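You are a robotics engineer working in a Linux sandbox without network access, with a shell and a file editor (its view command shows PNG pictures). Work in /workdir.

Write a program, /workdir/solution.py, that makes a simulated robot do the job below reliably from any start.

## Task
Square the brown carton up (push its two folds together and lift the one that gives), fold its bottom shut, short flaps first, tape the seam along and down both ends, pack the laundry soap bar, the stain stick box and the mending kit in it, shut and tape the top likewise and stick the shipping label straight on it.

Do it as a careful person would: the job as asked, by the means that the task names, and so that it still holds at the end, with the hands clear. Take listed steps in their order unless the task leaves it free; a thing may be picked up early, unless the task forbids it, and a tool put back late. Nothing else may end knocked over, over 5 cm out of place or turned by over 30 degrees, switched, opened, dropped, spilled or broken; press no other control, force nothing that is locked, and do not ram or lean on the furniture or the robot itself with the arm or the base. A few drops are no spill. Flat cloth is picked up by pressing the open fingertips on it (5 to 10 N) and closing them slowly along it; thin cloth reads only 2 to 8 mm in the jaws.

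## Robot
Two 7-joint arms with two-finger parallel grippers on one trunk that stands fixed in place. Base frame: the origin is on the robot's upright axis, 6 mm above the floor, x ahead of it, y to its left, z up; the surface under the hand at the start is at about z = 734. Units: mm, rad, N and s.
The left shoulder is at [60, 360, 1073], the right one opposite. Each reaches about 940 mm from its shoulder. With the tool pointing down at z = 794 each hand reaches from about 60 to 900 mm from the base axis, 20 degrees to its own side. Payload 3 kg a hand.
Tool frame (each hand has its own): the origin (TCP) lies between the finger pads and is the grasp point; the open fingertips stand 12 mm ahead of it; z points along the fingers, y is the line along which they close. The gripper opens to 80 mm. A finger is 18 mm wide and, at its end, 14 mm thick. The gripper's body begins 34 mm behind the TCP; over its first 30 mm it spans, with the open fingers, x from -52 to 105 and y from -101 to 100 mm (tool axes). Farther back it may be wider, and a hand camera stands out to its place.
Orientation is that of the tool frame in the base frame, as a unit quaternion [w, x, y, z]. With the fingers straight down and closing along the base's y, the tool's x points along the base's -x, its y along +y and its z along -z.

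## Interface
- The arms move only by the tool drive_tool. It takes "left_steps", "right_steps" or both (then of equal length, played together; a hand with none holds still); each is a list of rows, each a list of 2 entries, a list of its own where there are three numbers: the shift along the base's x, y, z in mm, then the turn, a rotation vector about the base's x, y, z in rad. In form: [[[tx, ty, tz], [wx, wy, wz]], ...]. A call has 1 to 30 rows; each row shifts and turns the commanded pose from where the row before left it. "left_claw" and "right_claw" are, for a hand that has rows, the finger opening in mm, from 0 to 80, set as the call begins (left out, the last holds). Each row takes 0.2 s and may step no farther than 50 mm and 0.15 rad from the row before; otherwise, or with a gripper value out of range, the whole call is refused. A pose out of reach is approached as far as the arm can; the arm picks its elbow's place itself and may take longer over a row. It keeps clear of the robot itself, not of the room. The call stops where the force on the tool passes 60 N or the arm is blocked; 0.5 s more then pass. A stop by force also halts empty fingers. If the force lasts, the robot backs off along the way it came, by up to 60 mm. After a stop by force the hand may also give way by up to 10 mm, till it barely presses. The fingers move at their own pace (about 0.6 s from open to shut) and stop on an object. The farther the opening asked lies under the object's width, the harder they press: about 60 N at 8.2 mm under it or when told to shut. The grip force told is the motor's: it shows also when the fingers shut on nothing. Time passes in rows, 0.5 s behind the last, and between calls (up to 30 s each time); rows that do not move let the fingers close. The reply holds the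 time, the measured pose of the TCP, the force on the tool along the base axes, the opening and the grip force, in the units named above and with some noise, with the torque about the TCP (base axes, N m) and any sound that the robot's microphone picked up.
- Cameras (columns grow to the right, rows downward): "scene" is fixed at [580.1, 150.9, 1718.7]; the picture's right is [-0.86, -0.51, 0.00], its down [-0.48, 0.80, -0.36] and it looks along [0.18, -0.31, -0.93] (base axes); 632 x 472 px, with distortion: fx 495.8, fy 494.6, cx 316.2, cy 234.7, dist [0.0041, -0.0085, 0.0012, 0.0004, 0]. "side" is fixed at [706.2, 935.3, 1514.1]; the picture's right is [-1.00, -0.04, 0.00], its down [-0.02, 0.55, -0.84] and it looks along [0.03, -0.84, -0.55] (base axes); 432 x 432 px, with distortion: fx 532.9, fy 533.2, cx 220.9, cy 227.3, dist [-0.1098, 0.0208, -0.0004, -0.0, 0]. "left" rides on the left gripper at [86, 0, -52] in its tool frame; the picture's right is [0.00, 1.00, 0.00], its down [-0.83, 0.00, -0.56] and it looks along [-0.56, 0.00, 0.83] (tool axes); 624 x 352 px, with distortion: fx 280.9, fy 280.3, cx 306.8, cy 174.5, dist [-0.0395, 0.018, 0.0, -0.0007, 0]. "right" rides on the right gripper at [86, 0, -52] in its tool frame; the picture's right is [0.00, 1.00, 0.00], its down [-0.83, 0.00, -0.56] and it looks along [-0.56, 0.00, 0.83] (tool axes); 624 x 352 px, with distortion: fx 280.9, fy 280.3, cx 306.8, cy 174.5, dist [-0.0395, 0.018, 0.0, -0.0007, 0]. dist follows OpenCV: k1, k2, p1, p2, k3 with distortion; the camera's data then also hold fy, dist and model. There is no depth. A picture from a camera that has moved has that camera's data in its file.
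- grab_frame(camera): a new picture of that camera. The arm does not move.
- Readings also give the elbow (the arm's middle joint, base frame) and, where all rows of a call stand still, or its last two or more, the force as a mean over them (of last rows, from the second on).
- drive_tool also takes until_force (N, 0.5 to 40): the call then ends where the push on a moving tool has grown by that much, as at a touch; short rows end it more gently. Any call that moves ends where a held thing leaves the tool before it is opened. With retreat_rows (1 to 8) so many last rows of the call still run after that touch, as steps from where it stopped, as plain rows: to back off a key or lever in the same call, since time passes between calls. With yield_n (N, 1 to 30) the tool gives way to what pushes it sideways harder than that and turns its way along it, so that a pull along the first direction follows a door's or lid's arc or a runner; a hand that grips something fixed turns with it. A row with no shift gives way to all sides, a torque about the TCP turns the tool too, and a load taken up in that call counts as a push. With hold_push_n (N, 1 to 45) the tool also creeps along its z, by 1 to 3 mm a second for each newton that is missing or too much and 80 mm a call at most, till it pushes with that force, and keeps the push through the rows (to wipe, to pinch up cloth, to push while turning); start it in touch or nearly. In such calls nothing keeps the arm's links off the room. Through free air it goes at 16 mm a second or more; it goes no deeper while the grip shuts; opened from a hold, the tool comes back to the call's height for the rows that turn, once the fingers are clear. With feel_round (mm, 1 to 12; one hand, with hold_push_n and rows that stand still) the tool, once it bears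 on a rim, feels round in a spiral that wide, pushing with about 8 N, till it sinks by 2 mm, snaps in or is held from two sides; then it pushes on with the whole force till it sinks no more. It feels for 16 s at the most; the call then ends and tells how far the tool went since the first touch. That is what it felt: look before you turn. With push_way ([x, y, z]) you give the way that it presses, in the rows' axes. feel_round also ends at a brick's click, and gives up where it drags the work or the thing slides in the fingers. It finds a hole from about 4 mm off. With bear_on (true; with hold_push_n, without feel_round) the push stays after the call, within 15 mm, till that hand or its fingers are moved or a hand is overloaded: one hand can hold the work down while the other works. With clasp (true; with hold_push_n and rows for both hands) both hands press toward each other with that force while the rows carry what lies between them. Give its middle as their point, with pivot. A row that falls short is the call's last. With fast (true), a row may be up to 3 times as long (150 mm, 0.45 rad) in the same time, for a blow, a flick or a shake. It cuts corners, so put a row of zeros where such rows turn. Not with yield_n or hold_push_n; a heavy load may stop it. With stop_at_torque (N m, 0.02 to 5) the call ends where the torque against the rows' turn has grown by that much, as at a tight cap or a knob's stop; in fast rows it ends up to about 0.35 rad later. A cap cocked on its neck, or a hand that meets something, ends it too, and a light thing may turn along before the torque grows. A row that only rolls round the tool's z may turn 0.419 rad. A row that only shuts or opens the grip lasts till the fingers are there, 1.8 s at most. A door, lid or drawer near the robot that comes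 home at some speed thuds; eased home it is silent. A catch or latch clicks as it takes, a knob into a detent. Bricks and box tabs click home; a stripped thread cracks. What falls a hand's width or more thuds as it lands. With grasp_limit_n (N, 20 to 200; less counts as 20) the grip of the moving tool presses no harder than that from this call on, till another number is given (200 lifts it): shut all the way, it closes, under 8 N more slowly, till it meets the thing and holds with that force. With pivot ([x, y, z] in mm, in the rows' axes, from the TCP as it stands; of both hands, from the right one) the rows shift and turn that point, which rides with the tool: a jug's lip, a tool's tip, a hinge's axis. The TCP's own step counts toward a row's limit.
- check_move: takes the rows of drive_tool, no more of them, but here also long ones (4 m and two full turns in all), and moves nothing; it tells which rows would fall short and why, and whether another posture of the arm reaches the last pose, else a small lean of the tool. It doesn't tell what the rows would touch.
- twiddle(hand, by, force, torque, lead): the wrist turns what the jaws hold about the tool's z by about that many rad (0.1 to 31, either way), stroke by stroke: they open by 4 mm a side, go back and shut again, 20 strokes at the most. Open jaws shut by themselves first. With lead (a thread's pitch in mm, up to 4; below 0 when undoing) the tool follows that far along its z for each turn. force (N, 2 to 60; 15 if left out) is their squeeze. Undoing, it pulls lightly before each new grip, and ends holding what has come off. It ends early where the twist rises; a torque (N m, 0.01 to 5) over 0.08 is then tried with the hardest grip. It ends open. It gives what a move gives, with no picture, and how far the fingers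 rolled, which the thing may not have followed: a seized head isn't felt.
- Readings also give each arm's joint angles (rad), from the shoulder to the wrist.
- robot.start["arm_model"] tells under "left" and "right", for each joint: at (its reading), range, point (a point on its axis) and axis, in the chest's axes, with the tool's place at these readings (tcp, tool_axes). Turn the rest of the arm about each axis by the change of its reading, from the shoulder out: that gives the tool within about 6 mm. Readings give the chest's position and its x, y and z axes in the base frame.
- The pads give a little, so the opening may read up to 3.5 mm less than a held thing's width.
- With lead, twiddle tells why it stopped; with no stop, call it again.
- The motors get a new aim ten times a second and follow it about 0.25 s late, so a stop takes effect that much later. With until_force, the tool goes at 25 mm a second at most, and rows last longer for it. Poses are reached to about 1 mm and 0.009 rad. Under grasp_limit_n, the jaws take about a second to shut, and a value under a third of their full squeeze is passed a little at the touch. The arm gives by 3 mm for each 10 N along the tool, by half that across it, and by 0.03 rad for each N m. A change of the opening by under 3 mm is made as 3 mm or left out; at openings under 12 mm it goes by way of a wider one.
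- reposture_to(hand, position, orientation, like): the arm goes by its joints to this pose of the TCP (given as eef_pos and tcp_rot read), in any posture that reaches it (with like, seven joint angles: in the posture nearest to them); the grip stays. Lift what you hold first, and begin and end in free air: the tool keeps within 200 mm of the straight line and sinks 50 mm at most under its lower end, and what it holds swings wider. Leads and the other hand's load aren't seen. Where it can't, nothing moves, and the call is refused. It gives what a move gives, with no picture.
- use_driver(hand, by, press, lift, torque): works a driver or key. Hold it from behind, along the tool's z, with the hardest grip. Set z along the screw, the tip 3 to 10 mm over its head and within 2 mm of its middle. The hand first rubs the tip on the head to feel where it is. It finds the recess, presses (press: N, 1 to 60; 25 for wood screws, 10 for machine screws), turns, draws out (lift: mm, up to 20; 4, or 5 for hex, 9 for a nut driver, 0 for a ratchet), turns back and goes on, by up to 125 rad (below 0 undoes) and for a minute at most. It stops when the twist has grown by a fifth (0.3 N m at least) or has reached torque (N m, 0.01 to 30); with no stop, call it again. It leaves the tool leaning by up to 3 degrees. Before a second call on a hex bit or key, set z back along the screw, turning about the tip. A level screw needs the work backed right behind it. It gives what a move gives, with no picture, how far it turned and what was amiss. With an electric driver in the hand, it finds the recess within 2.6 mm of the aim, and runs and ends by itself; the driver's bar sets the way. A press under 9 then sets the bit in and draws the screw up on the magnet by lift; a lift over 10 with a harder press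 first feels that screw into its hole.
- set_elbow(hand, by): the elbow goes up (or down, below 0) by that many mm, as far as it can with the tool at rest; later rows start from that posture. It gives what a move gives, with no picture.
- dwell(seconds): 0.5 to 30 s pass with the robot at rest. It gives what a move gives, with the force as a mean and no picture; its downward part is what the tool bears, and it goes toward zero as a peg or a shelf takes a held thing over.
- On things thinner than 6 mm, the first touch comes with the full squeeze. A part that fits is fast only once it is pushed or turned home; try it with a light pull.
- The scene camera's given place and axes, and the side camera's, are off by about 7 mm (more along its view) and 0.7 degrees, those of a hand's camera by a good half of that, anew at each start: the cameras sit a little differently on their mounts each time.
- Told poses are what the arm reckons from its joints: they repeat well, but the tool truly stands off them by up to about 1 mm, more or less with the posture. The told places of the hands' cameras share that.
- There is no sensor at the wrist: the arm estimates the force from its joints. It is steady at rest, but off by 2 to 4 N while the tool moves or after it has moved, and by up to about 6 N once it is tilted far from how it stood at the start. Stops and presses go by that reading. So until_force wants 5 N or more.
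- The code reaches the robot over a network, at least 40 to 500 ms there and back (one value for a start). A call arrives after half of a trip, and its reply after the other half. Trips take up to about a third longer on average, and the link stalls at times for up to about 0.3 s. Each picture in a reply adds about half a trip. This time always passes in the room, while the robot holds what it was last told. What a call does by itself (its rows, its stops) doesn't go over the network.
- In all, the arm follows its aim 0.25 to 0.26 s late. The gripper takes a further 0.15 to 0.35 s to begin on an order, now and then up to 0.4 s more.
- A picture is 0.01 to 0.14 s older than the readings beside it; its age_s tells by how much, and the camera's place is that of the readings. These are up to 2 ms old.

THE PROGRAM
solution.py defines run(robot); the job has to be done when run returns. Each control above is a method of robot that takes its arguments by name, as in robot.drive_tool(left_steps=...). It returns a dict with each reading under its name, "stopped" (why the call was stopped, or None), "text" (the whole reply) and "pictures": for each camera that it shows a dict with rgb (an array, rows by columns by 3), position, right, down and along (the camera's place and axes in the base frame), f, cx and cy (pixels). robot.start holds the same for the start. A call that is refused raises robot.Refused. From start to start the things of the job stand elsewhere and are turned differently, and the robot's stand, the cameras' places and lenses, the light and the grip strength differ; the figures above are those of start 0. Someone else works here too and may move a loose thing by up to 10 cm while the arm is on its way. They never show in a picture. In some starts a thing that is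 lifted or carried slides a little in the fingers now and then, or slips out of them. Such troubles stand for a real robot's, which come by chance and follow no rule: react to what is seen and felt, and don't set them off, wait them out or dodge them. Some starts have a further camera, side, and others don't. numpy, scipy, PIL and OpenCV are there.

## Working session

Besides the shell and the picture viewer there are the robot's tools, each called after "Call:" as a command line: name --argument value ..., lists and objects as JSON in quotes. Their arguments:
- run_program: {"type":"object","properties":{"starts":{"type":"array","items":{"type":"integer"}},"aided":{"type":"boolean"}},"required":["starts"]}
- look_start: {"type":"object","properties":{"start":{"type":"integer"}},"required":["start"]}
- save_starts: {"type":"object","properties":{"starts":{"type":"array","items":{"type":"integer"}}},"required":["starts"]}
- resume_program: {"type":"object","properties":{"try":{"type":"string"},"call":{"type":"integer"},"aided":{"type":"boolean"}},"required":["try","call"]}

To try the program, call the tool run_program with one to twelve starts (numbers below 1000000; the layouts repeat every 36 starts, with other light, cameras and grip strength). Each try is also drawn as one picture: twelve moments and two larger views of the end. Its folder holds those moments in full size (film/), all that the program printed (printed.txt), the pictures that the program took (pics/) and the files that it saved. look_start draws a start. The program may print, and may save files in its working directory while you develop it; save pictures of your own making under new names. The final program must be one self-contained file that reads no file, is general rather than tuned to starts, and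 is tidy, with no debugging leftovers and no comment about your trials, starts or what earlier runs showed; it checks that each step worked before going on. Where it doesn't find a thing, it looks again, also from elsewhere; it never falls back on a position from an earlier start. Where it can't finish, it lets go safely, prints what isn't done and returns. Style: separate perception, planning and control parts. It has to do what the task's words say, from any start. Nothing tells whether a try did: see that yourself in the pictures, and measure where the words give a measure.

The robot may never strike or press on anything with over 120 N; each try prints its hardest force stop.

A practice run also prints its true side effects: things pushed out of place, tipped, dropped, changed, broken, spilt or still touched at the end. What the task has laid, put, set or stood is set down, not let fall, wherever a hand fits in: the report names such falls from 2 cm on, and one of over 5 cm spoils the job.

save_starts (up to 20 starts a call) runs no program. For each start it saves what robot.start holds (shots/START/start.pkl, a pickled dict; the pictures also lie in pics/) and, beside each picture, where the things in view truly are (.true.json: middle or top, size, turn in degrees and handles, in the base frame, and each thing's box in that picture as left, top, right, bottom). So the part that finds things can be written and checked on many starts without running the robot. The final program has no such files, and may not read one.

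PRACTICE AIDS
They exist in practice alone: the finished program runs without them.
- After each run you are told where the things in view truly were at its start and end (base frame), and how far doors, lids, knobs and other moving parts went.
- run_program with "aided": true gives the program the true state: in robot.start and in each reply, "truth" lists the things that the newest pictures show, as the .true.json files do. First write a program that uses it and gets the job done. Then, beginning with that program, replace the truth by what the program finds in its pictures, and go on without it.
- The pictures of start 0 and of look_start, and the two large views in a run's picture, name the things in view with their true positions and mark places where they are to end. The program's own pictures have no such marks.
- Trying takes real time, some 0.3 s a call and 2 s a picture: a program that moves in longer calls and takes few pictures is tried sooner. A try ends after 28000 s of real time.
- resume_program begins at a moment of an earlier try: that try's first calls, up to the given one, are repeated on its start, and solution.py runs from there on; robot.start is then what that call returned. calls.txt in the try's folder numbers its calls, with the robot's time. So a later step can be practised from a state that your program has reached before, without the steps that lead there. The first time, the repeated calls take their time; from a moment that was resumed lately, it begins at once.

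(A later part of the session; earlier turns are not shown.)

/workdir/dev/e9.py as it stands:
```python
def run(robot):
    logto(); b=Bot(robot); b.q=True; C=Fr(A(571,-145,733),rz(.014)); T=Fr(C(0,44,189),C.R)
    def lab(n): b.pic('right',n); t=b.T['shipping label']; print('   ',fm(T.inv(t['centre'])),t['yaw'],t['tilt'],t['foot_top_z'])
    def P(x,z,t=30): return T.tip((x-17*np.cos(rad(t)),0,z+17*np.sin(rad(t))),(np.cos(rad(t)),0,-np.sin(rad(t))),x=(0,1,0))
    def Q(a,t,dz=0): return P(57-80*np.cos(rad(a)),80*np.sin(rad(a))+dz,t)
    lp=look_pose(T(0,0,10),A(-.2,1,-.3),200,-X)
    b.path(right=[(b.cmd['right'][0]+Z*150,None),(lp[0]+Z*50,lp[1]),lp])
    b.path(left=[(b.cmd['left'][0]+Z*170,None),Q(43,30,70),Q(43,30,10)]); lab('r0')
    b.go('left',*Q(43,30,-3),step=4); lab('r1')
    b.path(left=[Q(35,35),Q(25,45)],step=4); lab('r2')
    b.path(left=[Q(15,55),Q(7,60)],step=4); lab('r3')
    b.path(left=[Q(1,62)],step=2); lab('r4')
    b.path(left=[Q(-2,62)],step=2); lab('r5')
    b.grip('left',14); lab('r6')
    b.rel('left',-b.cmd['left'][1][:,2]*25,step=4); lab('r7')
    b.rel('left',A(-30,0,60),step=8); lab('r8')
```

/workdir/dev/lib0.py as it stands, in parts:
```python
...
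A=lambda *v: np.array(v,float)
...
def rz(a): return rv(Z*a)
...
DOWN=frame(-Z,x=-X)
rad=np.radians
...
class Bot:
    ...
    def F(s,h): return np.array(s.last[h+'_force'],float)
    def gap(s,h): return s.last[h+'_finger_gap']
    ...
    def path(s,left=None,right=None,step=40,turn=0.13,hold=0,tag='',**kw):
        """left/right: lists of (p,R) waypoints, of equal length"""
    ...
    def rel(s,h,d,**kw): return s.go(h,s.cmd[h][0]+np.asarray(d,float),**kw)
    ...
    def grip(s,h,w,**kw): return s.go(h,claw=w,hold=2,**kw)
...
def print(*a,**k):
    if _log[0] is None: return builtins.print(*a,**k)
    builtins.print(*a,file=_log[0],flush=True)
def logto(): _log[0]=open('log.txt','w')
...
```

View /workdir/v/a.png

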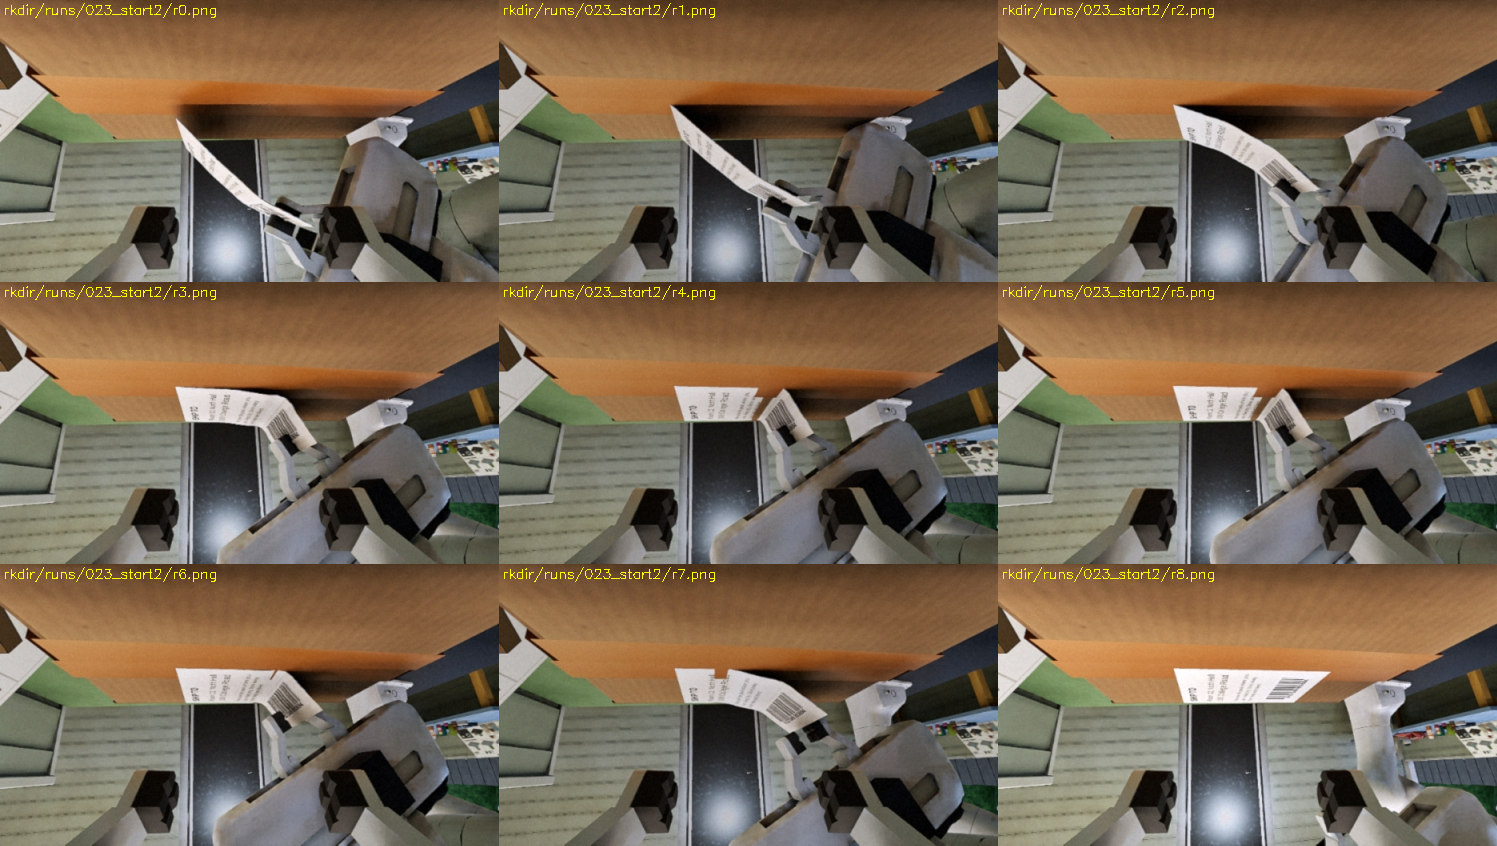

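```bash
cd /workdir
head -22 runs/008_start2/calls.txt; head -20 runs/008_start2/printed.txt | cut -c1-200; sed -n '/^def run/,$p' runs/008_start2/solution.py | head -12;  sed -n '/^def run/,$p' runs/007_start2/solution.py | head -20; sed -n '/^def run/,$p' runs/006_start2/solution.py | head -20
```

```text
1 2.2 s drive_tool
2 5.7 s drive_tool
3 8.6 s drive_tool
4 10.2 s drive_tool
5 11.4 s drive_tool
6 14.5 s drive_tool
7 18.9 s drive_tool
8 22.6 s drive_tool
9 24.2 s drive_tool
10 25.4 s drive_tool
11 28.6 s drive_tool
12 32.0 s drive_tool
13 35.3 s drive_tool
14 36.8 s drive_tool
15 38.0 s drive_tool
16 41.6 s drive_tool
17 42.9 s drive_tool
18 44.1 s drive_tool
19 45.8 s drive_tool
20 48.0 s drive_tool
21 50.4 s drive_tool
22 53.9 s drive_tool
def run(robot):
    logto(); b=Bot(robot); W=cframe(b); angles(b)
    move_good(b,'mending kit',(620,380)); move_good(b,'stain stick box',(450,420)); move_good(b,'laundry soap bar',(480,330))
    def L(y,z,t):
        t=rad(t); zz=A(0,-np.sin(t),-np.cos(t)); xx=A(0,-np.cos(t),np.sin(t)); return W.tip(A(0,y,z)-9*xx,zz,x=xx)
    def R(y,z,t):
        t=rad(t); zz=A(0,np.sin(t),-np.cos(t)); xx=A(0,np.cos(t),np.sin(t)); return W.tip(A(0,y,z)-9*xx,zz,x=xx)
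    b.both(L(127,120,8),R(-297,120,15),left_claw=45,right_claw=45)
    tl,zl,tr,zr=(8,3,15,8)
    b.both(L(127,15,tl),R(-297,20,tr),tag=None)
    b.both(L(127,zl,tl),R(-297,zr,tr),step=5)
    b.both(L(110,zl,tl),R(-280,zr,tr),step=3)
def run(robot):
    b=Bot(robot); W=cframe(b); angles(b)
    def L(y,z,t):
        t=rad(t); zz=A(0,-np.sin(t),-np.cos(t)); xx=A(0,-np.cos(t),np.sin(t)); return W.tip(A(0,y,z)-9*xx,zz,x=xx)
    def R(y,z,t):
        t=rad(t); zz=A(0,np.sin(t),-np.cos(t)); xx=A(0,np.cos(t),np.sin(t)); return W.tip(A(0,y,z)-9*xx,zz,x=xx)
    b.both(L(127,120,8),R(-297,120,15),left_claw=45,right_claw=45)
    tl,zl,tr,zr=(8,3,15,8)
    b.both(L(127,15,tl),R(-297,20,tr),tag=None)
    b.both(L(127,zl,tl),R(-297,zr,tr),step=5)
    b.both(L(110,zl,tl),R(-280,zr,tr),step=3)
    def st(a,c):
        t=np.clip(a-10,8,42); a=rad(a); d=unit(A(240+170*np.cos(a),170*np.sin(a)))
        return L(120-c,1+17*np.sin(rad(t))-(2*np.sin(rad(t-8))),t),R(-120-170*np.cos(a)-4*np.sin(a)+c*d[0],2+170*np.sin(a)-c*d[1]*.7,15+np.degrees(a)*.3)
    def arc(a0,a1,c0,c1):
        n=int(abs(a1-a0)/2.5)+2
        P=[st(a,c) for a,c in zip(np.linspace(a0,a1,n)[1:],np.linspace(c0,c1,n)[1:])]
        b.path(left=[p[0] for p in P],right=[p[1] for p in P],hold=2,tag=str(a1)); angles(b)
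    arc(2,15,10,6); arc(15,30,6,2); arc(30,45,2,2); 
    arc(45,35,2,2); arc(35,45,2,2)
def run(robot):
    b=Bot(robot); W=cframe(b); angles(b)
    def L(y,z,t):
        t=rad(t); zz=A(0,-np.sin(t),-np.cos(t)); xx=A(0,-np.cos(t),np.sin(t)); return W.tip(A(0,y,z)-9*xx,zz,x=xx)
    def R(y,z,t):
        t=rad(t); zz=A(0,np.sin(t),-np.cos(t)); xx=A(0,np.cos(t),np.sin(t)); return W.tip(A(0,y,z)-9*xx,zz,x=xx)
    b.both(L(127,120,8),R(-297,120,15),left_claw=45,right_claw=45)
    for tl,zl,tr,zr in [(8,3,15,8),(8,3,15,10),(15,5,15,6)]:
        print('VAR',tl,zl,tr,zr)
        b.both(L(127,15,tl),R(-297,20,tr),tag=None)
        b.both(L(127,zl,tl),R(-297,zr,tr),step=5)
        for c in (0,2,4,7,10):
            b.both(L(120-c,zl,tl),R(-290+c,zr,tr),step=2,hold=2,tag=f'c{c}'); 
        angles(b)
        for dz in (2,4,7,10,15):
            b.both(L(120-c,zl,tl),R(-290+c,zr+dz,tr),step=1,hold=2,tag=f'dz{dz}'); angles(b)
        if b.T['brown carton right wall']['now']>5: break
        b.both(L(120-c,zl,tl),R(-290+c,zr,tr),step=5,tag=None)
        b.both(L(127,zl,tl),R(-297,zr,tr),step=5,tag=None)
    b.pic('side','s1')
```

```bash
cd /workdir && cat > dev/e10.py <<'EOF'
def run(robot):
    import os
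    b=Bot(robot); h='left'; v=int(os.path.basename(os.getcwd())[:3])%3 if os.path.basename(os.getcwd())[:3].isdigit() else int(abs(robot.start['pictures']['scene']['f'])*1000)%3
    print('variant',v)
    t=b.T['mending kit']; a=(t['yaw']+90)%180-90; R=rz(rad(a))@DOWN; p=A(*t['centre']); p[2]=t['foot_top_z'][0]+18; print(t['size'])
    b.path(**{h:[(p+Z*100,R),(p,R)],h+'_claw':70},tag=None)
    seq=[[(57,{}),(51,{'grasp_limit_n':20})],[(54,{}),(49,{'grasp_limit_n':20})],[(55,{}),(0,{'grasp_limit_n':20})]][v]
    for w,kw in seq:
        b.grip(h,w,tag=None,**kw); print(w,b.gap(h),b.last['left_grasp_force'])
    b.rel(h,Z*40,hold=3,tag=None); print(b.gap(h),b.last['left_grasp_force'],b.F(h),b.T['mending kit']['centre']); b.rel(h,-Z*40,tag=None); b.grip(h,70,tag=None)
EOF
./mk dev/e10.py
```

```text
(no output)
```

Call:
run_program --starts '[2,38,74]' --aided true

```text
start 2: the program ran to its end; ended at 9 s after 6 calls; force stops 0; side effects: none; picture: runs/024_start2/film.png
truly, at the start (base frame, mm): brown carton middle [602.0, -132.0, 735.0], turned -84.0 degrees; laundry soap bar middle [576.0, 73.0, 750.0], turned 175.0 degrees; brown carton inside top [557.0, -137.0, 821.0], turned -84.0 degrees; stain stick box middle [439.0, 116.0, 751.0], turned -74.0 degrees; mending kit middle [608.0, 188.0, 747.0], turned -167.0 degrees; shipping label middle [728.0, 148.0, 808.0], turned -100.0 degrees; brown carton back wall middle [618.0, -301.0, 744.0], turned to 178.0 degrees (shut 90.0, open 0.0); brown carton back top flap middle [712.0, -292.0, 744.0], turned to 0.0 degrees (shut 90.0, open 0.0); brown carton right wall middle [622.0, -336.0, 738.0], turned to 2.0 degrees (shut 90.0, open 0.0); brown carton back bottom flap middle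 [525.0, -310.0, 744.0], turned to 0.0 degrees (shut 90.0, open 0.0); brown carton right top flap middle [711.0, -327.0, 738.0], turned to -0.0 degrees (shut 90.0, open 0.0); brown carton right bottom flap middle [532.0, -345.0, 738.0], turned to -0.0 degrees (shut 90.0, open 0.0); brown carton left wall middle [598.0, -97.0, 741.0], turned to 2.0 degrees (shut 90.0, open 0.0); brown carton front top flap middle [695.0, -123.0, 735.0], turned to 0.0 degrees (shut 90.0, open 0.0); brown carton left top flap middle [688.0, -88.0, 741.0], turned to 0.0 degrees (shut 90.0, open 0.0); brown carton front bottom flap middle [508.0, -141.0, 735.0], turned to 0.0 degrees (shut 90.0, open 0.0)
truly, at the end (base frame, mm): brown carton middle [602.0, -132.0, 735.0], turned -84.0 degrees; laundry soap bar middle [576.0, 73.0, 750.0], turned 175.0 degrees; brown carton inside top [557.0, -137.0, 821.0], turned -84.0 degrees; stain stick box middle [439.0, 116.0, 751.0], turned -74.0 degrees; mending kit middle [608.0, 188.0, 747.0], turned -167.0 degrees; shipping label middle [728.0, 148.0, 808.0], turned -100.0 degrees; label feeder middle [754.0, 144.0, 770.0], turned -100.0 degrees; brown carton back wall middle [618.0, -301.0, 744.0], turned to 178.0 degrees (shut 90.0, open 0.0); brown carton back top flap middle [712.0, -292.0, 744.0], turned to 0.0 degrees (shut 90.0, open 0.0); brown carton right wall middle [622.0, -336.0, 738.0], turned to 2.0 degrees (shut 90.0, open 0.0); brown carton back bottom flap middle [525.0, -310.0, 744.0], turned to 0.0 degrees (shut 90.0, open 0.0); brown carton left wall middle [598.0, -97.0, 741.0], turned to 2.0 degrees (shut 90.0, open 0.0); brown carton right top flap middle [711.0, -327.0, 738.0], turned to -0.0 degrees (shut 90.0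, open 0.0); brown carton left top flap middle [688.0, -88.0, 741.0], turned to 0.0 degrees (shut 90.0, open 0.0); brown carton right bottom flap middle [532.0, -345.0, 738.0], turned to -0.0 degrees (shut 90.0, open 0.0); brown carton front top flap middle [695.0, -123.0, 735.0], turned to 0.0 degrees (shut 90.0, open 0.0)
truly, parts that move: brown carton back wall turns from 90 (shut) to 0 (open) degrees: 178 at the start, 178 to 178 on the way, 178 at the end; brown carton back top flap turns from 90 (shut) to 0 (open) degrees: 0 at the start, 0 to 0 on the way, 0 at the end; brown carton right wall turns from 90 (shut) to 0 (open) degrees: 2 at the start, 2 to 2 on the way, 2 at the end; brown carton back bottom flap turns from 90 (shut) to 0 (open) degrees: 0 at the start, 0 to 0 on the way, 0 at the end; brown carton right top flap turns from 90 (shut) to 0 (open) degrees: -0 at the start, -0 to -0 on the way, -0 at the end; brown carton right bottom flap turns from 90 (shut) to 0 (open) degrees: -0 at the start, -0 to -0 on the way, -0 at the end; brown carton left wall turns from 90 (shut) to 0 (open) degrees: 2 at the start, 2 to 2 on the way, 2 at the end; brown carton front top flap turns from 90 (shut) to 0 (open) degrees: 0 at the start, 0 to 0 on the way, 0 at the end
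variant 0
[85.0, 52.0, 28.0]
57 57.0 0.0
51 50.8 13.4
50.8 13.2 [-1.1 -1.3 -2.7] [608.0, 188.0, 786.0]

start 38: the program ran to its end; ended at 10 s after 6 calls; force stops 0; side effects: none; picture: runs/024_start38/film.png
truly, at the start (base frame, mm): brown carton middle [602.0, -132.0, 735.0], turned -84.0 degrees; laundry soap bar middle [576.0, 73.0, 750.0], turned 175.0 degrees; brown carton inside top [557.0, -137.0, 821.0], turned -84.0 degrees; stain stick box middle [439.0, 116.0, 751.0], turned -74.0 degrees; mending kit middle [608.0, 188.0, 747.0], turned -167.0 degrees; shipping label middle [728.0, 148.0, 808.0], turned -100.0 degrees; brown carton back wall middle [618.0, -301.0, 744.0], turned to 178.0 degrees (shut 90.0, open 0.0); brown carton back bottom flap middle [525.0, -310.0, 744.0], turned to 0.0 degrees (shut 90.0, open 0.0); brown carton right wall middle [622.0, -336.0, 738.0], turned to 2.0 degrees (shut 90.0, open 0.0); brown carton right bottom flap middle [532.0, -345.0, 738.0], turned to -0.0 degrees (shut 90.0, open 0.0); brown carton back top flap middle [712.0, -292.0, 744.0], turned to 0.0 degrees (shut 90.0, open 0.0); brown carton front bottom flap middle [508.0, -141.0, 735.0], turned to 0.0 degrees (shut 90.0, open 0.0); brown carton left wall middle [598.0, -97.0, 741.0], turned to 2.0 degrees (shut 90.0, open 0.0); brown carton left bottom flap middle [509.0, -106.0, 741.0], turned to 0.0 degrees (shut 90.0, open 0.0); brown carton right top flap middle [711.0, -327.0, 738.0], turned to -0.0 degrees (shut 90.0, open 0.0); brown carton front top flap middle [695.0, -123.0, 735.0], turned to 0.0 degrees (shut 90.0, open 0.0)
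truly, at the end (base frame, mm): brown carton middle [602.0, -132.0, 735.0], turned -84.0 degrees; laundry soap bar middle [576.0, 73.0, 750.0], turned 175.0 degrees; brown carton inside top [557.0, -137.0, 821.0], turned -84.0 degrees; stain stick box middle [439.0, 116.0, 751.0], turned -74.0 degrees; mending kit middle [608.0, 188.0, 747.0], turned -167.0 degrees; shipping label middle [728.0, 148.0, 808.0], turned -100.0 degrees; label feeder middle [754.0, 144.0, 770.0], turned -100.0 degrees; brown carton left wall middle [598.0, -97.0, 741.0], turned to 2.0 degrees (shut 90.0, open 0.0); brown carton left top flap middle [688.0, -88.0, 741.0], turned to 0.0 degrees (shut 90.0, open 0.0); brown carton left bottom flap middle [509.0, -106.0, 741.0], turned to 0.0 degrees (shut 90.0, open 0.0); brown carton front top flap middle [695.0, -123.0, 735.0], turned to 0.0 degrees (shut 90.0, open 0.0); brown carton back wall middle [618.0, -301.0, 744.0], turned to 178.0 degrees (shut 90.0, open 0.0); brown carton back bottom flap middle [525.0, -310.0, 744.0], turned to 0.0 degrees (shut 90.0, open 0.0); brown carton right wall middle [622.0, -336.0, 738.0], turned to 2.0 degrees (shut 90.0, open 0.0); brown carton front bottom flap middle [508.0, -141.0, 735.0], turned to 0.0 degrees (shut 90.0, open 0.0); brown carton right bottom flap middle [532.0, -345.0, 738.0], turned to -0.0 degrees (shut 90.0, open 0.0)
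truly, parts that move: brown carton back wall turns from 90 (shut) to 0 (open) degrees: 178 at the start, 178 to 178 on the way, 178 at the end; brown carton back bottom flap turns from 90 (shut) to 0 (open) degrees: 0 at the start, 0 to 0 on the way, 0 at the end; brown carton right wall turns from 90 (shut) to 0 (open) degrees: 2 at the start, 2 to 2 on the way, 2 at the end; brown carton right bottom flap turns from 90 (shut) to 0 (open) degrees: -0 at the start, -0 to -0 on the way, -0 at the end; brown carton back top flap turns from 90 (shut) to 0 (open) degrees: 0 at the start, 0 to 0 on the way, 0 at the end; brown carton front bottom flap turns from 90 (shut) to 0 (open) degrees: 0 at the start, 0 to 0 on the way, 0 at the end; brown carton left wall turns from 90 (shut) to 0 (open) degrees: 2 at the start, 2 to 2 on the way, 2 at the end; brown carton left bottom flap turns from 90 (shut) to 0 (open) degrees: 0 at the start, 0 to 0 on the way, 0 at the end
variant 0
[85.0, 52.0, 28.0]
57 57.0 0.0
51 49.4 51.7
49.4 51.4 [ 1.4  0.3 -1.1] [609.0, 188.0, 787.0]

start 74: the program ran to its end; ended at 9 s after 6 calls; force stops 0; side effects: pc kit broken; picture: runs/024_start74/film.png
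truly, at the start (base frame, mm): brown carton middle [602.0, -132.0, 735.0], turned -84.0 degrees; laundry soap bar middle [576.0, 73.0, 750.0], turned 175.0 degrees; brown carton inside top [557.0, -137.0, 821.0], turned -84.0 degrees; stain stick box middle [439.0, 116.0, 751.0], turned -74.0 degrees; mending kit middle [608.0, 188.0, 747.0], turned -167.0 degrees; shipping label middle [728.0, 148.0, 808.0], turned -100.0 degrees; brown carton back wall middle [618.0, -301.0, 744.0], turned to 178.0 degrees (shut 90.0, open 0.0); brown carton back bottom flap middle [525.0, -310.0, 744.0], turned to 0.0 degrees (shut 90.0, open 0.0); brown carton right wall middle [622.0, -336.0, 738.0], turned to 2.0 degrees (shut 90.0, open 0.0); brown carton back top flap middle [712.0, -292.0, 744.0], turned to 0.0 degrees (shut 90.0, open 0.0); brown carton left wall middle [598.0, -97.0, 741.0], turned to 2.0 degrees (shut 90.0, open 0.0); brown carton front bottom flap middle [508.0, -141.0, 735.0], turned to 0.0 degrees (shut 90.0, open 0.0); brown carton right bottom flap middle [532.0, -345.0, 738.0], turned to -0.0 degrees (shut 90.0, open 0.0); brown carton left bottom flap middle [509.0, -106.0, 741.0], turned to 0.0 degrees (shut 90.0, open 0.0); brown carton front top flap middle [695.0, -123.0, 735.0], turned to 0.0 degrees (shut 90.0, open 0.0); brown carton right top flap middle [711.0, -327.0, 738.0], turned to -0.0 degrees (shut 90.0, open 0.0)
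truly, at the end (base frame, mm): brown carton middle [602.0, -132.0, 735.0], turned -84.0 degrees; laundry soap bar middle [576.0, 73.0, 750.0], turned 175.0 degrees; brown carton inside top [557.0, -137.0, 821.0], turned -84.0 degrees; stain stick box middle [439.0, 116.0, 751.0], turned -74.0 degrees; mending kit middle [608.0, 188.0, 747.0], turned -167.0 degrees; shipping label middle [728.0, 148.0, 808.0], turned -100.0 degrees; label feeder middle [754.0, 144.0, 770.0], turned -100.0 degrees; brown carton left wall middle [598.0, -97.0, 741.0], turned to 2.0 degrees (shut 90.0, open 0.0); brown carton left top flap middle [688.0, -88.0, 741.0], turned to 0.0 degrees (shut 90.0, open 0.0); brown carton back wall middle [618.0, -301.0, 744.0], turned to 178.0 degrees (shut 90.0, open 0.0); brown carton back bottom flap middle [525.0, -310.0, 744.0], turned to 0.0 degrees (shut 90.0, open 0.0); brown carton left bottom flap middle [509.0, -106.0, 741.0], turned to 0.0 degrees (shut 90.0, open 0.0); brown carton right wall middle [622.0, -336.0, 738.0], turned to 2.0 degrees (shut 90.0, open 0.0); brown carton back top flap middle [712.0, -292.0, 744.0], turned to 0.0 degrees (shut 90.0, open 0.0); brown carton front bottom flap middle [508.0, -141.0, 735.0], turned to 0.0 degrees (shut 90.0, open 0.0); brown carton right bottom flap middle [532.0, -345.0, 738.0], turned to -0.0 degrees (shut 90.0, open 0.0)
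truly, parts that move: brown carton back wall turns from 90 (shut) to 0 (open) degrees: 178 at the start, 178 to 178 on the way, 178 at the end; brown carton back bottom flap turns from 90 (shut) to 0 (open) degrees: 0 at the start, 0 to 0 on the way, 0 at the end; brown carton right wall turns from 90 (shut) to 0 (open) degrees: 2 at the start, 2 to 2 on the way, 2 at the end; brown carton back top flap turns from 90 (shut) to 0 (open) degrees: 0 at the start, 0 to 0 on the way, 0 at the end; brown carton left wall turns from 90 (shut) to 0 (open) degrees: 2 at the start, 2 to 2 on the way, 2 at the end; brown carton front bottom flap turns from 90 (shut) to 0 (open) degrees: 0 at the start, 0 to 0 on the way, 0 at the end; brown carton right bottom flap turns from 90 (shut) to 0 (open) degrees: -0 at the start, -0 to -0 on the way, -0 at the end; brown carton left bottom flap turns from 90 (shut) to 0 (open) degrees: 0 at the start, 0 to 0 on the way, 0 at the end
variant 0
[85.0, 52.0, 28.0]
57 57.0 0.2
51 46.6 16.2
51.4 0.0 [-1.4  1.   1.7] [608.0, 188.0, 747.0]
```

```bash
cd /workdir && cat > dev/e10.py <<'EOF'
def run(robot):
    logto(); b=Bot(robot); h='left'
    r=robot.check_move(left_steps=[[[0,0,1],[0,0,0]]]); print(r.keys())
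    sg=[1]
    def g(w,**kw):
        t0=b.last['time']; sg[0]*=-1
        r=robot.drive_tool(left_steps=[[[0,0,.3*sg[0]],[0,0,0]]],left_claw=w,**kw); o=[r]
        for i in range(4): o.append(robot.grab_frame(camera='left') if i<3 else robot.dwell(seconds=1))
        b.last=o[-1]; print(w,kw,' | '.join(f"{r['time']-t0:.2f} {r['left_finger_gap']} {r['left_grasp_force']}" for r in o))
    for w in (57,51,48,70): g(w)
    g(57); g(51,grasp_limit_n=20); g(48); g(70); g(51); g(70,grasp_limit_n=200)
    t=b.T['laundry soap bar']; a=(t['yaw']+90)%180-90; R=rz(rad(a))@DOWN; p=A(*t['centre']); p[2]=t['foot_top_z'][0]+18; print(t['size'])
    b.path(**{h:[(p+Z*100,R),(p,R)],h+'_claw':70},tag=None)
    for k in range(2): g(55); g(49)
    g(53); g(48); g(55); g(49.5); g(55); g(47)
    g(55); g(49,grasp_limit_n=20)
    g(55); g(49); g(55); g(0); g(70); g(0); g(55); g(45); g(55); g(0,grasp_limit_n=20); g(70)
EOF
./mk dev/e10.py
```

```text
(no output)
```

Call:
run_program --starts '[38,74]' --aided true

```text
start 38: the program crashed; ended at 5 s after 6 calls; force stops 0; side effects: none; picture: runs/025_start38/film.png
truly, at the start (base frame, mm): brown carton middle [602.0, -132.0, 735.0], turned -84.0 degrees; laundry soap bar middle [576.0, 73.0, 750.0], turned 175.0 degrees; brown carton inside top [557.0, -137.0, 821.0], turned -84.0 degrees; stain stick box middle [439.0, 116.0, 751.0], turned -74.0 degrees; mending kit middle [608.0, 188.0, 747.0], turned -167.0 degrees; shipping label middle [728.0, 148.0, 808.0], turned -100.0 degrees; brown carton back wall middle [618.0, -301.0, 744.0], turned to 178.0 degrees (shut 90.0, open 0.0); brown carton back bottom flap middle [525.0, -310.0, 744.0], turned to 0.0 degrees (shut 90.0, open 0.0); brown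 carton right wall middle [622.0, -336.0, 738.0], turned to 2.0 degrees (shut 90.0, open 0.0); brown carton right bottom flap middle [532.0, -345.0, 738.0], turned to -0.0 degrees (shut 90.0, open 0.0); brown carton back top flap middle [712.0, -292.0, 744.0], turned to 0.0 degrees (shut 90.0, open 0.0); brown carton front bottom flap middle [508.0, -141.0, 735.0], turned to 0.0 degrees (shut 90.0, open 0.0); brown carton left wall middle [598.0, -97.0, 741.0], turned to 2.0 degrees (shut 90.0, open 0.0); brown carton left bottom flap middle [509.0, -106.0, 741.0], turned to 0.0 degrees (shut 90.0, open 0.0); brown carton right top flap middle [711.0, -327.0, 738.0], turned to -0.0 degrees (shut 90.0, open 0.0); brown carton front top flap middle [695.0, -123.0, 735.0], turned to 0.0 degrees (shut 90.0, open 0.0)
truly, at the end (base frame, mm): brown carton middle [602.0, -132.0, 735.0], turned -84.0 degrees; laundry soap bar middle [576.0, 73.0, 750.0], turned 175.0 degrees; brown carton inside top [557.0, -137.0, 821.0], turned -84.0 degrees; stain stick box middle [439.0, 116.0, 751.0], turned -74.0 degrees; mending kit middle [608.0, 188.0, 747.0], turned -167.0 degrees; shipping label middle [728.0, 148.0, 808.0], turned -100.0 degrees; brown carton back wall middle [618.0, -301.0, 744.0], turned to 178.0 degrees (shut 90.0, open 0.0); brown carton back bottom flap middle [525.0, -310.0, 744.0], turned to 0.0 degrees (shut 90.0, open 0.0); brown carton right wall middle [622.0, -336.0, 738.0], turned to 2.0 degrees (shut 90.0, open 0.0); brown carton right bottom flap middle [532.0, -345.0, 738.0], turned to -0.0 degrees (shut 90.0, open 0.0); brown carton back top flap middle [712.0, -292.0, 744.0], turned to 0.0 degrees (shut 90.0, open 0.0); brown carton front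 bottom flap middle [508.0, -141.0, 735.0], turned to 0.0 degrees (shut 90.0, open 0.0); brown carton left wall middle [598.0, -97.0, 741.0], turned to 2.0 degrees (shut 90.0, open 0.0); brown carton left bottom flap middle [509.0, -106.0, 741.0], turned to 0.0 degrees (shut 90.0, open 0.0); brown carton right top flap middle [711.0, -327.0, 738.0], turned to -0.0 degrees (shut 90.0, open 0.0); brown carton front top flap middle [695.0, -123.0, 735.0], turned to 0.0 degrees (shut 90.0, open 0.0)
truly, parts that move: brown carton back wall turns from 90 (shut) to 0 (open) degrees: 178 at the start, 178 to 178 on the way, 178 at the end; brown carton back bottom flap turns from 90 (shut) to 0 (open) degrees: 0 at the start, 0 to 0 on the way, 0 at the end; brown carton right wall turns from 90 (shut) to 0 (open) degrees: 2 at the start, 2 to 2 on the way, 2 at the end; brown carton right bottom flap turns from 90 (shut) to 0 (open) degrees: -0 at the start, -0 to -0 on the way, -0 at the end; brown carton back top flap turns from 90 (shut) to 0 (open) degrees: 0 at the start, 0 to 0 on the way, 0 at the end; brown carton front bottom flap turns from 90 (shut) to 0 (open) degrees: 0 at the start, 0 to 0 on the way, 0 at the end; brown carton left wall turns from 90 (shut) to 0 (open) degrees: 2 at the start, 2 to 2 on the way, 2 at the end; brown carton left bottom flap turns from 90 (shut) to 0 (open) degrees: 0 at the start, 0 to 0 on the way, 0 at the end
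Traceback (most recent call last):
  File "solution.py", line 142, in run
    for w in (57,51,48,70): g(w)
                            ~^^^
  File "solution.py", line 141, in g
    b.last=o[-1]; print(w,kw,' | '.join(f"{r['time']-t0:.2f} {r['left_finger_gap']} {r['left_grasp_force']}" for r in o))
                             ~~~~~~~~~~^^^^^^^^^^^^^^^^^^^^^^^^^^^^^^^^^^^^^^^^^^^^^^^^^^^^^^^^^^^^^^^^^^^^^^^^^^^^^^^^^
  File "solution.py", line 141, in <genexpr>
    b.last=o[-1]; print(w,kw,' | '.join(f"{r['time']-t0:.2f} {r['left_finger_gap']} {r['left_grasp_force']}" for r in o))
                                           ~^^^^^^^^
KeyError: 'time'

start 74: the program crashed; ended at 4 s after 6 calls; force stops 0; side effects: none; picture: runs/025_start74/film.png
truly, at the start (base frame, mm): brown carton middle [602.0, -132.0, 735.0], turned -84.0 degrees; laundry soap bar middle [576.0, 73.0, 750.0], turned 175.0 degrees; brown carton inside top [557.0, -137.0, 821.0], turned -84.0 degrees; stain stick box middle [439.0, 116.0, 751.0], turned -74.0 degrees; mending kit middle [608.0, 188.0, 747.0], turned -167.0 degrees; shipping label middle [728.0, 148.0, 808.0], turned -100.0 degrees; brown carton back wall middle [618.0, -301.0, 744.0], turned to 178.0 degrees (shut 90.0, open 0.0); brown carton back bottom flap middle [525.0, -310.0, 744.0], turned to 0.0 degrees (shut 90.0, open 0.0); brown carton right wall middle [622.0, -336.0, 738.0], turned to 2.0 degrees (shut 90.0, open 0.0); brown carton back top flap middle [712.0, -292.0, 744.0], turned to 0.0 degrees (shut 90.0, open 0.0); brown carton left wall middle [598.0, -97.0, 741.0], turned to 2.0 degrees (shut 90.0, open 0.0); brown carton front bottom flap middle [508.0, -141.0, 735.0], turned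 to 0.0 degrees (shut 90.0, open 0.0); brown carton right bottom flap middle [532.0, -345.0, 738.0], turned to -0.0 degrees (shut 90.0, open 0.0); brown carton left bottom flap middle [509.0, -106.0, 741.0], turned to 0.0 degrees (shut 90.0, open 0.0); brown carton front top flap middle [695.0, -123.0, 735.0], turned to 0.0 degrees (shut 90.0, open 0.0); brown carton right top flap middle [711.0, -327.0, 738.0], turned to -0.0 degrees (shut 90.0, open 0.0)
truly, at the end (base frame, mm): brown carton middle [602.0, -132.0, 735.0], turned -84.0 degrees; laundry soap bar middle [576.0, 73.0, 750.0], turned 175.0 degrees; brown carton inside top [557.0, -137.0, 821.0], turned -84.0 degrees; stain stick box middle [439.0, 116.0, 751.0], turned -74.0 degrees; mending kit middle [608.0, 188.0, 747.0], turned -167.0 degrees; shipping label middle [728.0, 148.0, 808.0], turned -100.0 degrees; brown carton back wall middle [618.0, -301.0, 744.0], turned to 178.0 degrees (shut 90.0, open 0.0); brown carton back bottom flap middle [525.0, -310.0, 744.0], turned to 0.0 degrees (shut 90.0, open 0.0); brown carton right wall middle [622.0, -336.0, 738.0], turned to 2.0 degrees (shut 90.0, open 0.0); brown carton back top flap middle [712.0, -292.0, 744.0], turned to 0.0 degrees (shut 90.0, open 0.0); brown carton left wall middle [598.0, -97.0, 741.0], turned to 2.0 degrees (shut 90.0, open 0.0); brown carton front bottom flap middle [508.0, -141.0, 735.0], turned to 0.0 degrees (shut 90.0, open 0.0); brown carton right bottom flap middle [532.0, -345.0, 738.0], turned to -0.0 degrees (shut 90.0, open 0.0); brown carton left bottom flap middle [509.0, -106.0, 741.0], turned to 0.0 degrees (shut 90.0, open 0.0); brown carton front top flap middle [695.0, -123.0, 735.0], turned to 0.0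 degrees (shut 90.0, open 0.0); brown carton right top flap middle [711.0, -327.0, 738.0], turned to -0.0 degrees (shut 90.0, open 0.0)
truly, parts that move: brown carton back wall turns from 90 (shut) to 0 (open) degrees: 178 at the start, 178 to 178 on the way, 178 at the end; brown carton back bottom flap turns from 90 (shut) to 0 (open) degrees: 0 at the start, 0 to 0 on the way, 0 at the end; brown carton right wall turns from 90 (shut) to 0 (open) degrees: 2 at the start, 2 to 2 on the way, 2 at the end; brown carton back top flap turns from 90 (shut) to 0 (open) degrees: 0 at the start, 0 to 0 on the way, 0 at the end; brown carton left wall turns from 90 (shut) to 0 (open) degrees: 2 at the start, 2 to 2 on the way, 2 at the end; brown carton front bottom flap turns from 90 (shut) to 0 (open) degrees: 0 at the start, 0 to 0 on the way, 0 at the end; brown carton right bottom flap turns from 90 (shut) to 0 (open) degrees: -0 at the start, -0 to -0 on the way, -0 at the end; brown carton left bottom flap turns from 90 (shut) to 0 (open) degrees: 0 at the start, 0 to 0 on the way, 0 at the end
Traceback (most recent call last):
  File "solution.py", line 142, in run
    for w in (57,51,48,70): g(w)
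                            ~^^^
  File "solution.py", line 141, in g
    b.last=o[-1]; print(w,kw,' | '.join(f"{r['time']-t0:.2f} {r['left_finger_gap']} {r['left_grasp_force']}" for r in o))
                             ~~~~~~~~~~^^^^^^^^^^^^^^^^^^^^^^^^^^^^^^^^^^^^^^^^^^^^^^^^^^^^^^^^^^^^^^^^^^^^^^^^^^^^^^^^^
  File "solution.py", line 141, in <genexpr>
    b.last=o[-1]; print(w,kw,' | '.join(f"{r['time']-t0:.2f} {r['left_finger_gap']} {r['left_grasp_force']}" for r in o))
                                           ~^^^^^^^^
KeyError: 'time'
```

```bash
cd /workdir && cat $(./last 2)/log.txt $(./last)/log.txt
```

```text
dict_keys(['stopped', 'text', 'every row is in reach', 'truth', 'pictures'])
dict_keys(['stopped', 'text', 'every row is in reach', 'truth', 'pictures'])
```

```bash
cd /workdir && sed -i "s/for i in range(4): o.append(.*/for i in range(3): o.append(robot.dwell(seconds=.5))/" dev/e10.py && ./mk dev/e10.py
```

```text
(no output)
```

Call:
run_program --starts '[74]' --aided true

```text
start 74: the program ran to its end; ended at 159 s after 134 calls; force stops 0; side effects: none; picture: runs/026_start74/film.png
truly, at the start (base frame, mm): brown carton middle [602.0, -132.0, 735.0], turned -84.0 degrees; laundry soap bar middle [576.0, 73.0, 750.0], turned 175.0 degrees; brown carton inside top [557.0, -137.0, 821.0], turned -84.0 degrees; stain stick box middle [439.0, 116.0, 751.0], turned -74.0 degrees; mending kit middle [608.0, 188.0, 747.0], turned -167.0 degrees; shipping label middle [728.0, 148.0, 808.0], turned -100.0 degrees; brown carton back wall middle [618.0, -301.0, 744.0], turned to 178.0 degrees (shut 90.0, open 0.0); brown carton back bottom flap middle [525.0, -310.0, 744.0], turned to 0.0 degrees (shut 90.0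, open 0.0); brown carton right wall middle [622.0, -336.0, 738.0], turned to 2.0 degrees (shut 90.0, open 0.0); brown carton back top flap middle [712.0, -292.0, 744.0], turned to 0.0 degrees (shut 90.0, open 0.0); brown carton left wall middle [598.0, -97.0, 741.0], turned to 2.0 degrees (shut 90.0, open 0.0); brown carton front bottom flap middle [508.0, -141.0, 735.0], turned to 0.0 degrees (shut 90.0, open 0.0); brown carton right bottom flap middle [532.0, -345.0, 738.0], turned to -0.0 degrees (shut 90.0, open 0.0); brown carton left bottom flap middle [509.0, -106.0, 741.0], turned to 0.0 degrees (shut 90.0, open 0.0); brown carton front top flap middle [695.0, -123.0, 735.0], turned to 0.0 degrees (shut 90.0, open 0.0); brown carton right top flap middle [711.0, -327.0, 738.0], turned to -0.0 degrees (shut 90.0, open 0.0)
truly, at the end (base frame, mm): brown carton middle [602.0, -132.0, 735.0], turned -84.0 degrees; laundry soap bar middle [576.0, 72.0, 750.0], turned 175.0 degrees; brown carton inside top [557.0, -137.0, 821.0], turned -84.0 degrees; stain stick box middle [439.0, 116.0, 751.0], turned -74.0 degrees; mending kit middle [608.0, 188.0, 747.0], turned -167.0 degrees; shipping label middle [728.0, 148.0, 808.0], turned -100.0 degrees; brown carton left wall middle [598.0, -97.0, 741.0], turned to 2.0 degrees (shut 90.0, open 0.0); brown carton left bottom flap middle [509.0, -106.0, 741.0], turned to 0.0 degrees (shut 90.0, open 0.0); label feeder middle [754.0, 144.0, 770.0], turned -100.0 degrees; brown carton left top flap middle [688.0, -88.0, 741.0], turned to 0.0 degrees (shut 90.0, open 0.0); brown carton front bottom flap middle [508.0, -141.0, 735.0], turned to 0.0 degrees (shut 90.0, open 0.0); brown carton front top flap middle [695.0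, -123.0, 735.0], turned to 0.0 degrees (shut 90.0, open 0.0); brown carton back wall middle [618.0, -301.0, 744.0], turned to 178.0 degrees (shut 90.0, open 0.0); brown carton back bottom flap middle [525.0, -310.0, 744.0], turned to 0.0 degrees (shut 90.0, open 0.0); brown carton right wall middle [622.0, -336.0, 738.0], turned to 2.0 degrees (shut 90.0, open 0.0); brown carton back top flap middle [712.0, -292.0, 744.0], turned to 0.0 degrees (shut 90.0, open 0.0)
truly, parts that move: brown carton back wall turns from 90 (shut) to 0 (open) degrees: 178 at the start, 178 to 178 on the way, 178 at the end; brown carton back bottom flap turns from 90 (shut) to 0 (open) degrees: 0 at the start, 0 to 0 on the way, 0 at the end; brown carton right wall turns from 90 (shut) to 0 (open) degrees: 2 at the start, 2 to 2 on the way, 2 at the end; brown carton back top flap turns from 90 (shut) to 0 (open) degrees: 0 at the start, 0 to 0 on the way, 0 at the end; brown carton left wall turns from 90 (shut) to 0 (open) degrees: 2 at the start, 2 to 2 on the way, 2 at the end; brown carton front bottom flap turns from 90 (shut) to 0 (open) degrees: 0 at the start, 0 to 0 on the way, 0 at the end; brown carton right bottom flap turns from 90 (shut) to 0 (open) degrees: -0 at the start, -0 to -0 on the way, -0 at the end; brown carton left bottom flap turns from 90 (shut) to 0 (open) degrees: 0 at the start, 0 to 0 on the way, 0 at the end
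```

```bash
cd /workdir && cat $(./last)/log.txt
```

```text
dict_keys(['stopped', 'text', 'every row is in reach', 'truth', 'pictures'])
57 {} 1.70 57.0 0.1 | 2.80 57.0 0.1 | 4.00 57.0 0.1 | 5.20 57.0 0.0
51 {} 1.00 51.0 0.0 | 2.10 51.0 0.0 | 3.30 51.0 0.0 | 4.50 51.0 0.1
48 {} 1.30 48.0 0.0 | 2.50 48.0 0.0 | 3.60 48.0 0.0 | 4.80 48.0 0.0
70 {} 1.30 70.1 0.1 | 2.40 70.1 0.1 | 3.60 70.1 0.0 | 4.80 70.1 0.1
57 {} 1.20 57.0 0.0 | 2.40 57.0 0.1 | 3.50 57.0 0.1 | 4.70 57.0 0.1
51 {'grasp_limit_n': 20} 1.00 51.0 0.0 | 2.20 51.0 0.1 | 3.40 51.0 0.0 | 4.60 51.0 0.1
48 {} 1.30 48.0 0.2 | 2.50 48.0 0.1 | 3.60 48.0 0.0 | 4.80 48.0 0.0
70 {} 1.30 70.1 0.1 | 2.50 70.1 0.0 | 3.70 70.1 0.1 | 4.80 70.1 0.1
51 {} 1.50 52.0 0.1 | 2.70 52.0 0.0 | 3.80 52.0 0.2 | 5.00 52.0 0.2
70 {'grasp_limit_n': 200} 1.20 70.1 0.1 | 2.40 70.1 0.1 | 3.60 70.1 0.1 | 4.70 70.1 0.0
[95.0, 50.0, 34.0]
55 {} 1.10 55.0 0.0 | 2.20 55.0 0.2 | 3.40 55.0 0.2 | 4.50 55.0 0.0
49 {} 1.10 50.1 18.3 | 2.20 50.1 19.1 | 3.40 50.1 18.9 | 4.50 50.1 18.3
55 {} 1.10 55.0 0.0 | 2.30 55.0 0.0 | 3.40 55.0 0.0 | 4.60 55.0 0.0
49 {} 1.50 49.9 18.4 | 2.70 49.9 18.9 | 3.80 49.9 18.4 | 5.00 49.9 18.6
53 {} 1.30 53.0 0.0 | 2.50 53.0 0.1 | 3.70 53.0 0.1 | 4.80 53.0 0.1
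48 {} 1.10 49.9 18.6 | 2.20 49.9 18.6 | 3.40 49.9 18.7 | 4.50 49.9 18.5
55 {} 1.30 55.0 0.0 | 2.50 55.0 0.1 | 3.70 55.0 0.1 | 4.80 55.0 0.0
49.5 {} 1.10 49.9 12.3 | 2.30 49.9 15.1 | 3.40 49.9 31.0 | 4.60 49.9 30.7
55 {} 1.10 55.0 0.1 | 2.20 55.0 0.1 | 3.40 55.0 0.0 | 4.50 55.0 0.1
47 {} 1.30 49.9 18.5 | 2.40 49.9 19.0 | 3.60 49.9 17.7 | 4.80 49.9 18.7
55 {} 1.20 55.0 0.0 | 2.40 55.0 0.0 | 3.50 55.0 0.0 | 4.70 55.0 0.1
49 {'grasp_limit_n': 20} 1.00 49.9 18.3 | 2.20 49.9 18.2 | 3.40 49.9 18.0 | 4.70 49.9 19.1
55 {} 1.20 55.0 0.0 | 2.30 55.0 0.1 | 3.50 55.0 0.1 | 4.70 55.0 0.1
49 {} 1.00 49.9 18.8 | 2.20 49.9 18.2 | 3.30 49.9 18.9 | 4.50 49.9 18.8
55 {} 1.30 55.0 0.1 | 2.40 55.0 0.1 | 3.60 55.0 0.0 | 4.80 55.0 0.1
0 {} 1.20 49.9 18.3 | 2.40 49.9 18.8 | 3.60 49.9 18.5 | 4.70 49.9 18.6
70 {} 1.30 70.1 0.2 | 2.40 70.1 0.1 | 3.60 70.1 0.0 | 4.80 70.1 0.1
0 {} 1.80 49.9 18.9 | 3.00 49.9 18.8 | 4.20 49.9 18.6 | 5.30 49.9 18.5
55 {} 1.60 55.0 0.1 | 2.80 55.0 0.1 | 3.90 55.0 0.0 | 5.10 55.0 0.1
45 {} 1.20 49.9 18.4 | 2.40 49.9 18.3 | 3.50 49.9 18.9 | 4.70 49.9 18.7
55 {} 1.20 55.0 0.0 | 2.40 55.0 0.1 | 3.60 55.0 0.1 | 4.70 55.0 0.1
0 {'grasp_limit_n': 20} 1.30 49.9 18.7 | 2.40 49.9 18.1 | 3.60 49.9 18.6 | 4.70 49.9 18.7
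70 {} 1.10 70.1 0.0 | 2.30 70.1 0.0 | 3.40 70.1 0.0 | 4.60 70.1 0.0
```

```bash
cd /workdir && cat > dev/e10.py <<'EOF'
def run(robot):
    logto(); b=Bot(robot); h='left'
    sg=[1]
    def g(w,**kw):
        t0=b.last['time']; sg[0]*=-1
        r=robot.drive_tool(left_steps=[[[0,0,.3*sg[0]],[0,0,0]]],left_claw=w,**kw); o=[r]
        for i in range(3 if w<W+1 else 0): o.append(robot.dwell(seconds=.5))
        b.last=o[-1]; print(w,kw or '',' | '.join(f"{r['left_finger_gap']} {r['left_grasp_force']}" for r in o),[l for r in o for l in r['text'].split('\n') if 'heard' in l] or '',end='\n' if w<W+1 else '  ->  ')
    for name,W in (('mending kit',52),('stain stick box',36)):
        t=b.T[name]; a=(t['yaw']+90)%180-90; R=rz(rad(a))@DOWN; p=A(*t['centre']); p[2]=t['foot_top_z'][0]+18; print(t['size'])
        b.path(**{h:[(b.cmd[h][0]+Z*80,None),(p+Z*100,R),(p,R)],h+'_claw':W+18},tag=None)
        for k in range(3): g(W+3); g(0,grasp_limit_n=20)
        for k in range(2): g(W+3); g(W-3)
        for k in range(3): g(W+18); g(0)
        g(W+5); g(W-1); g(W+18)
EOF
./mk dev/e10.py
```

```text
(no output)
```

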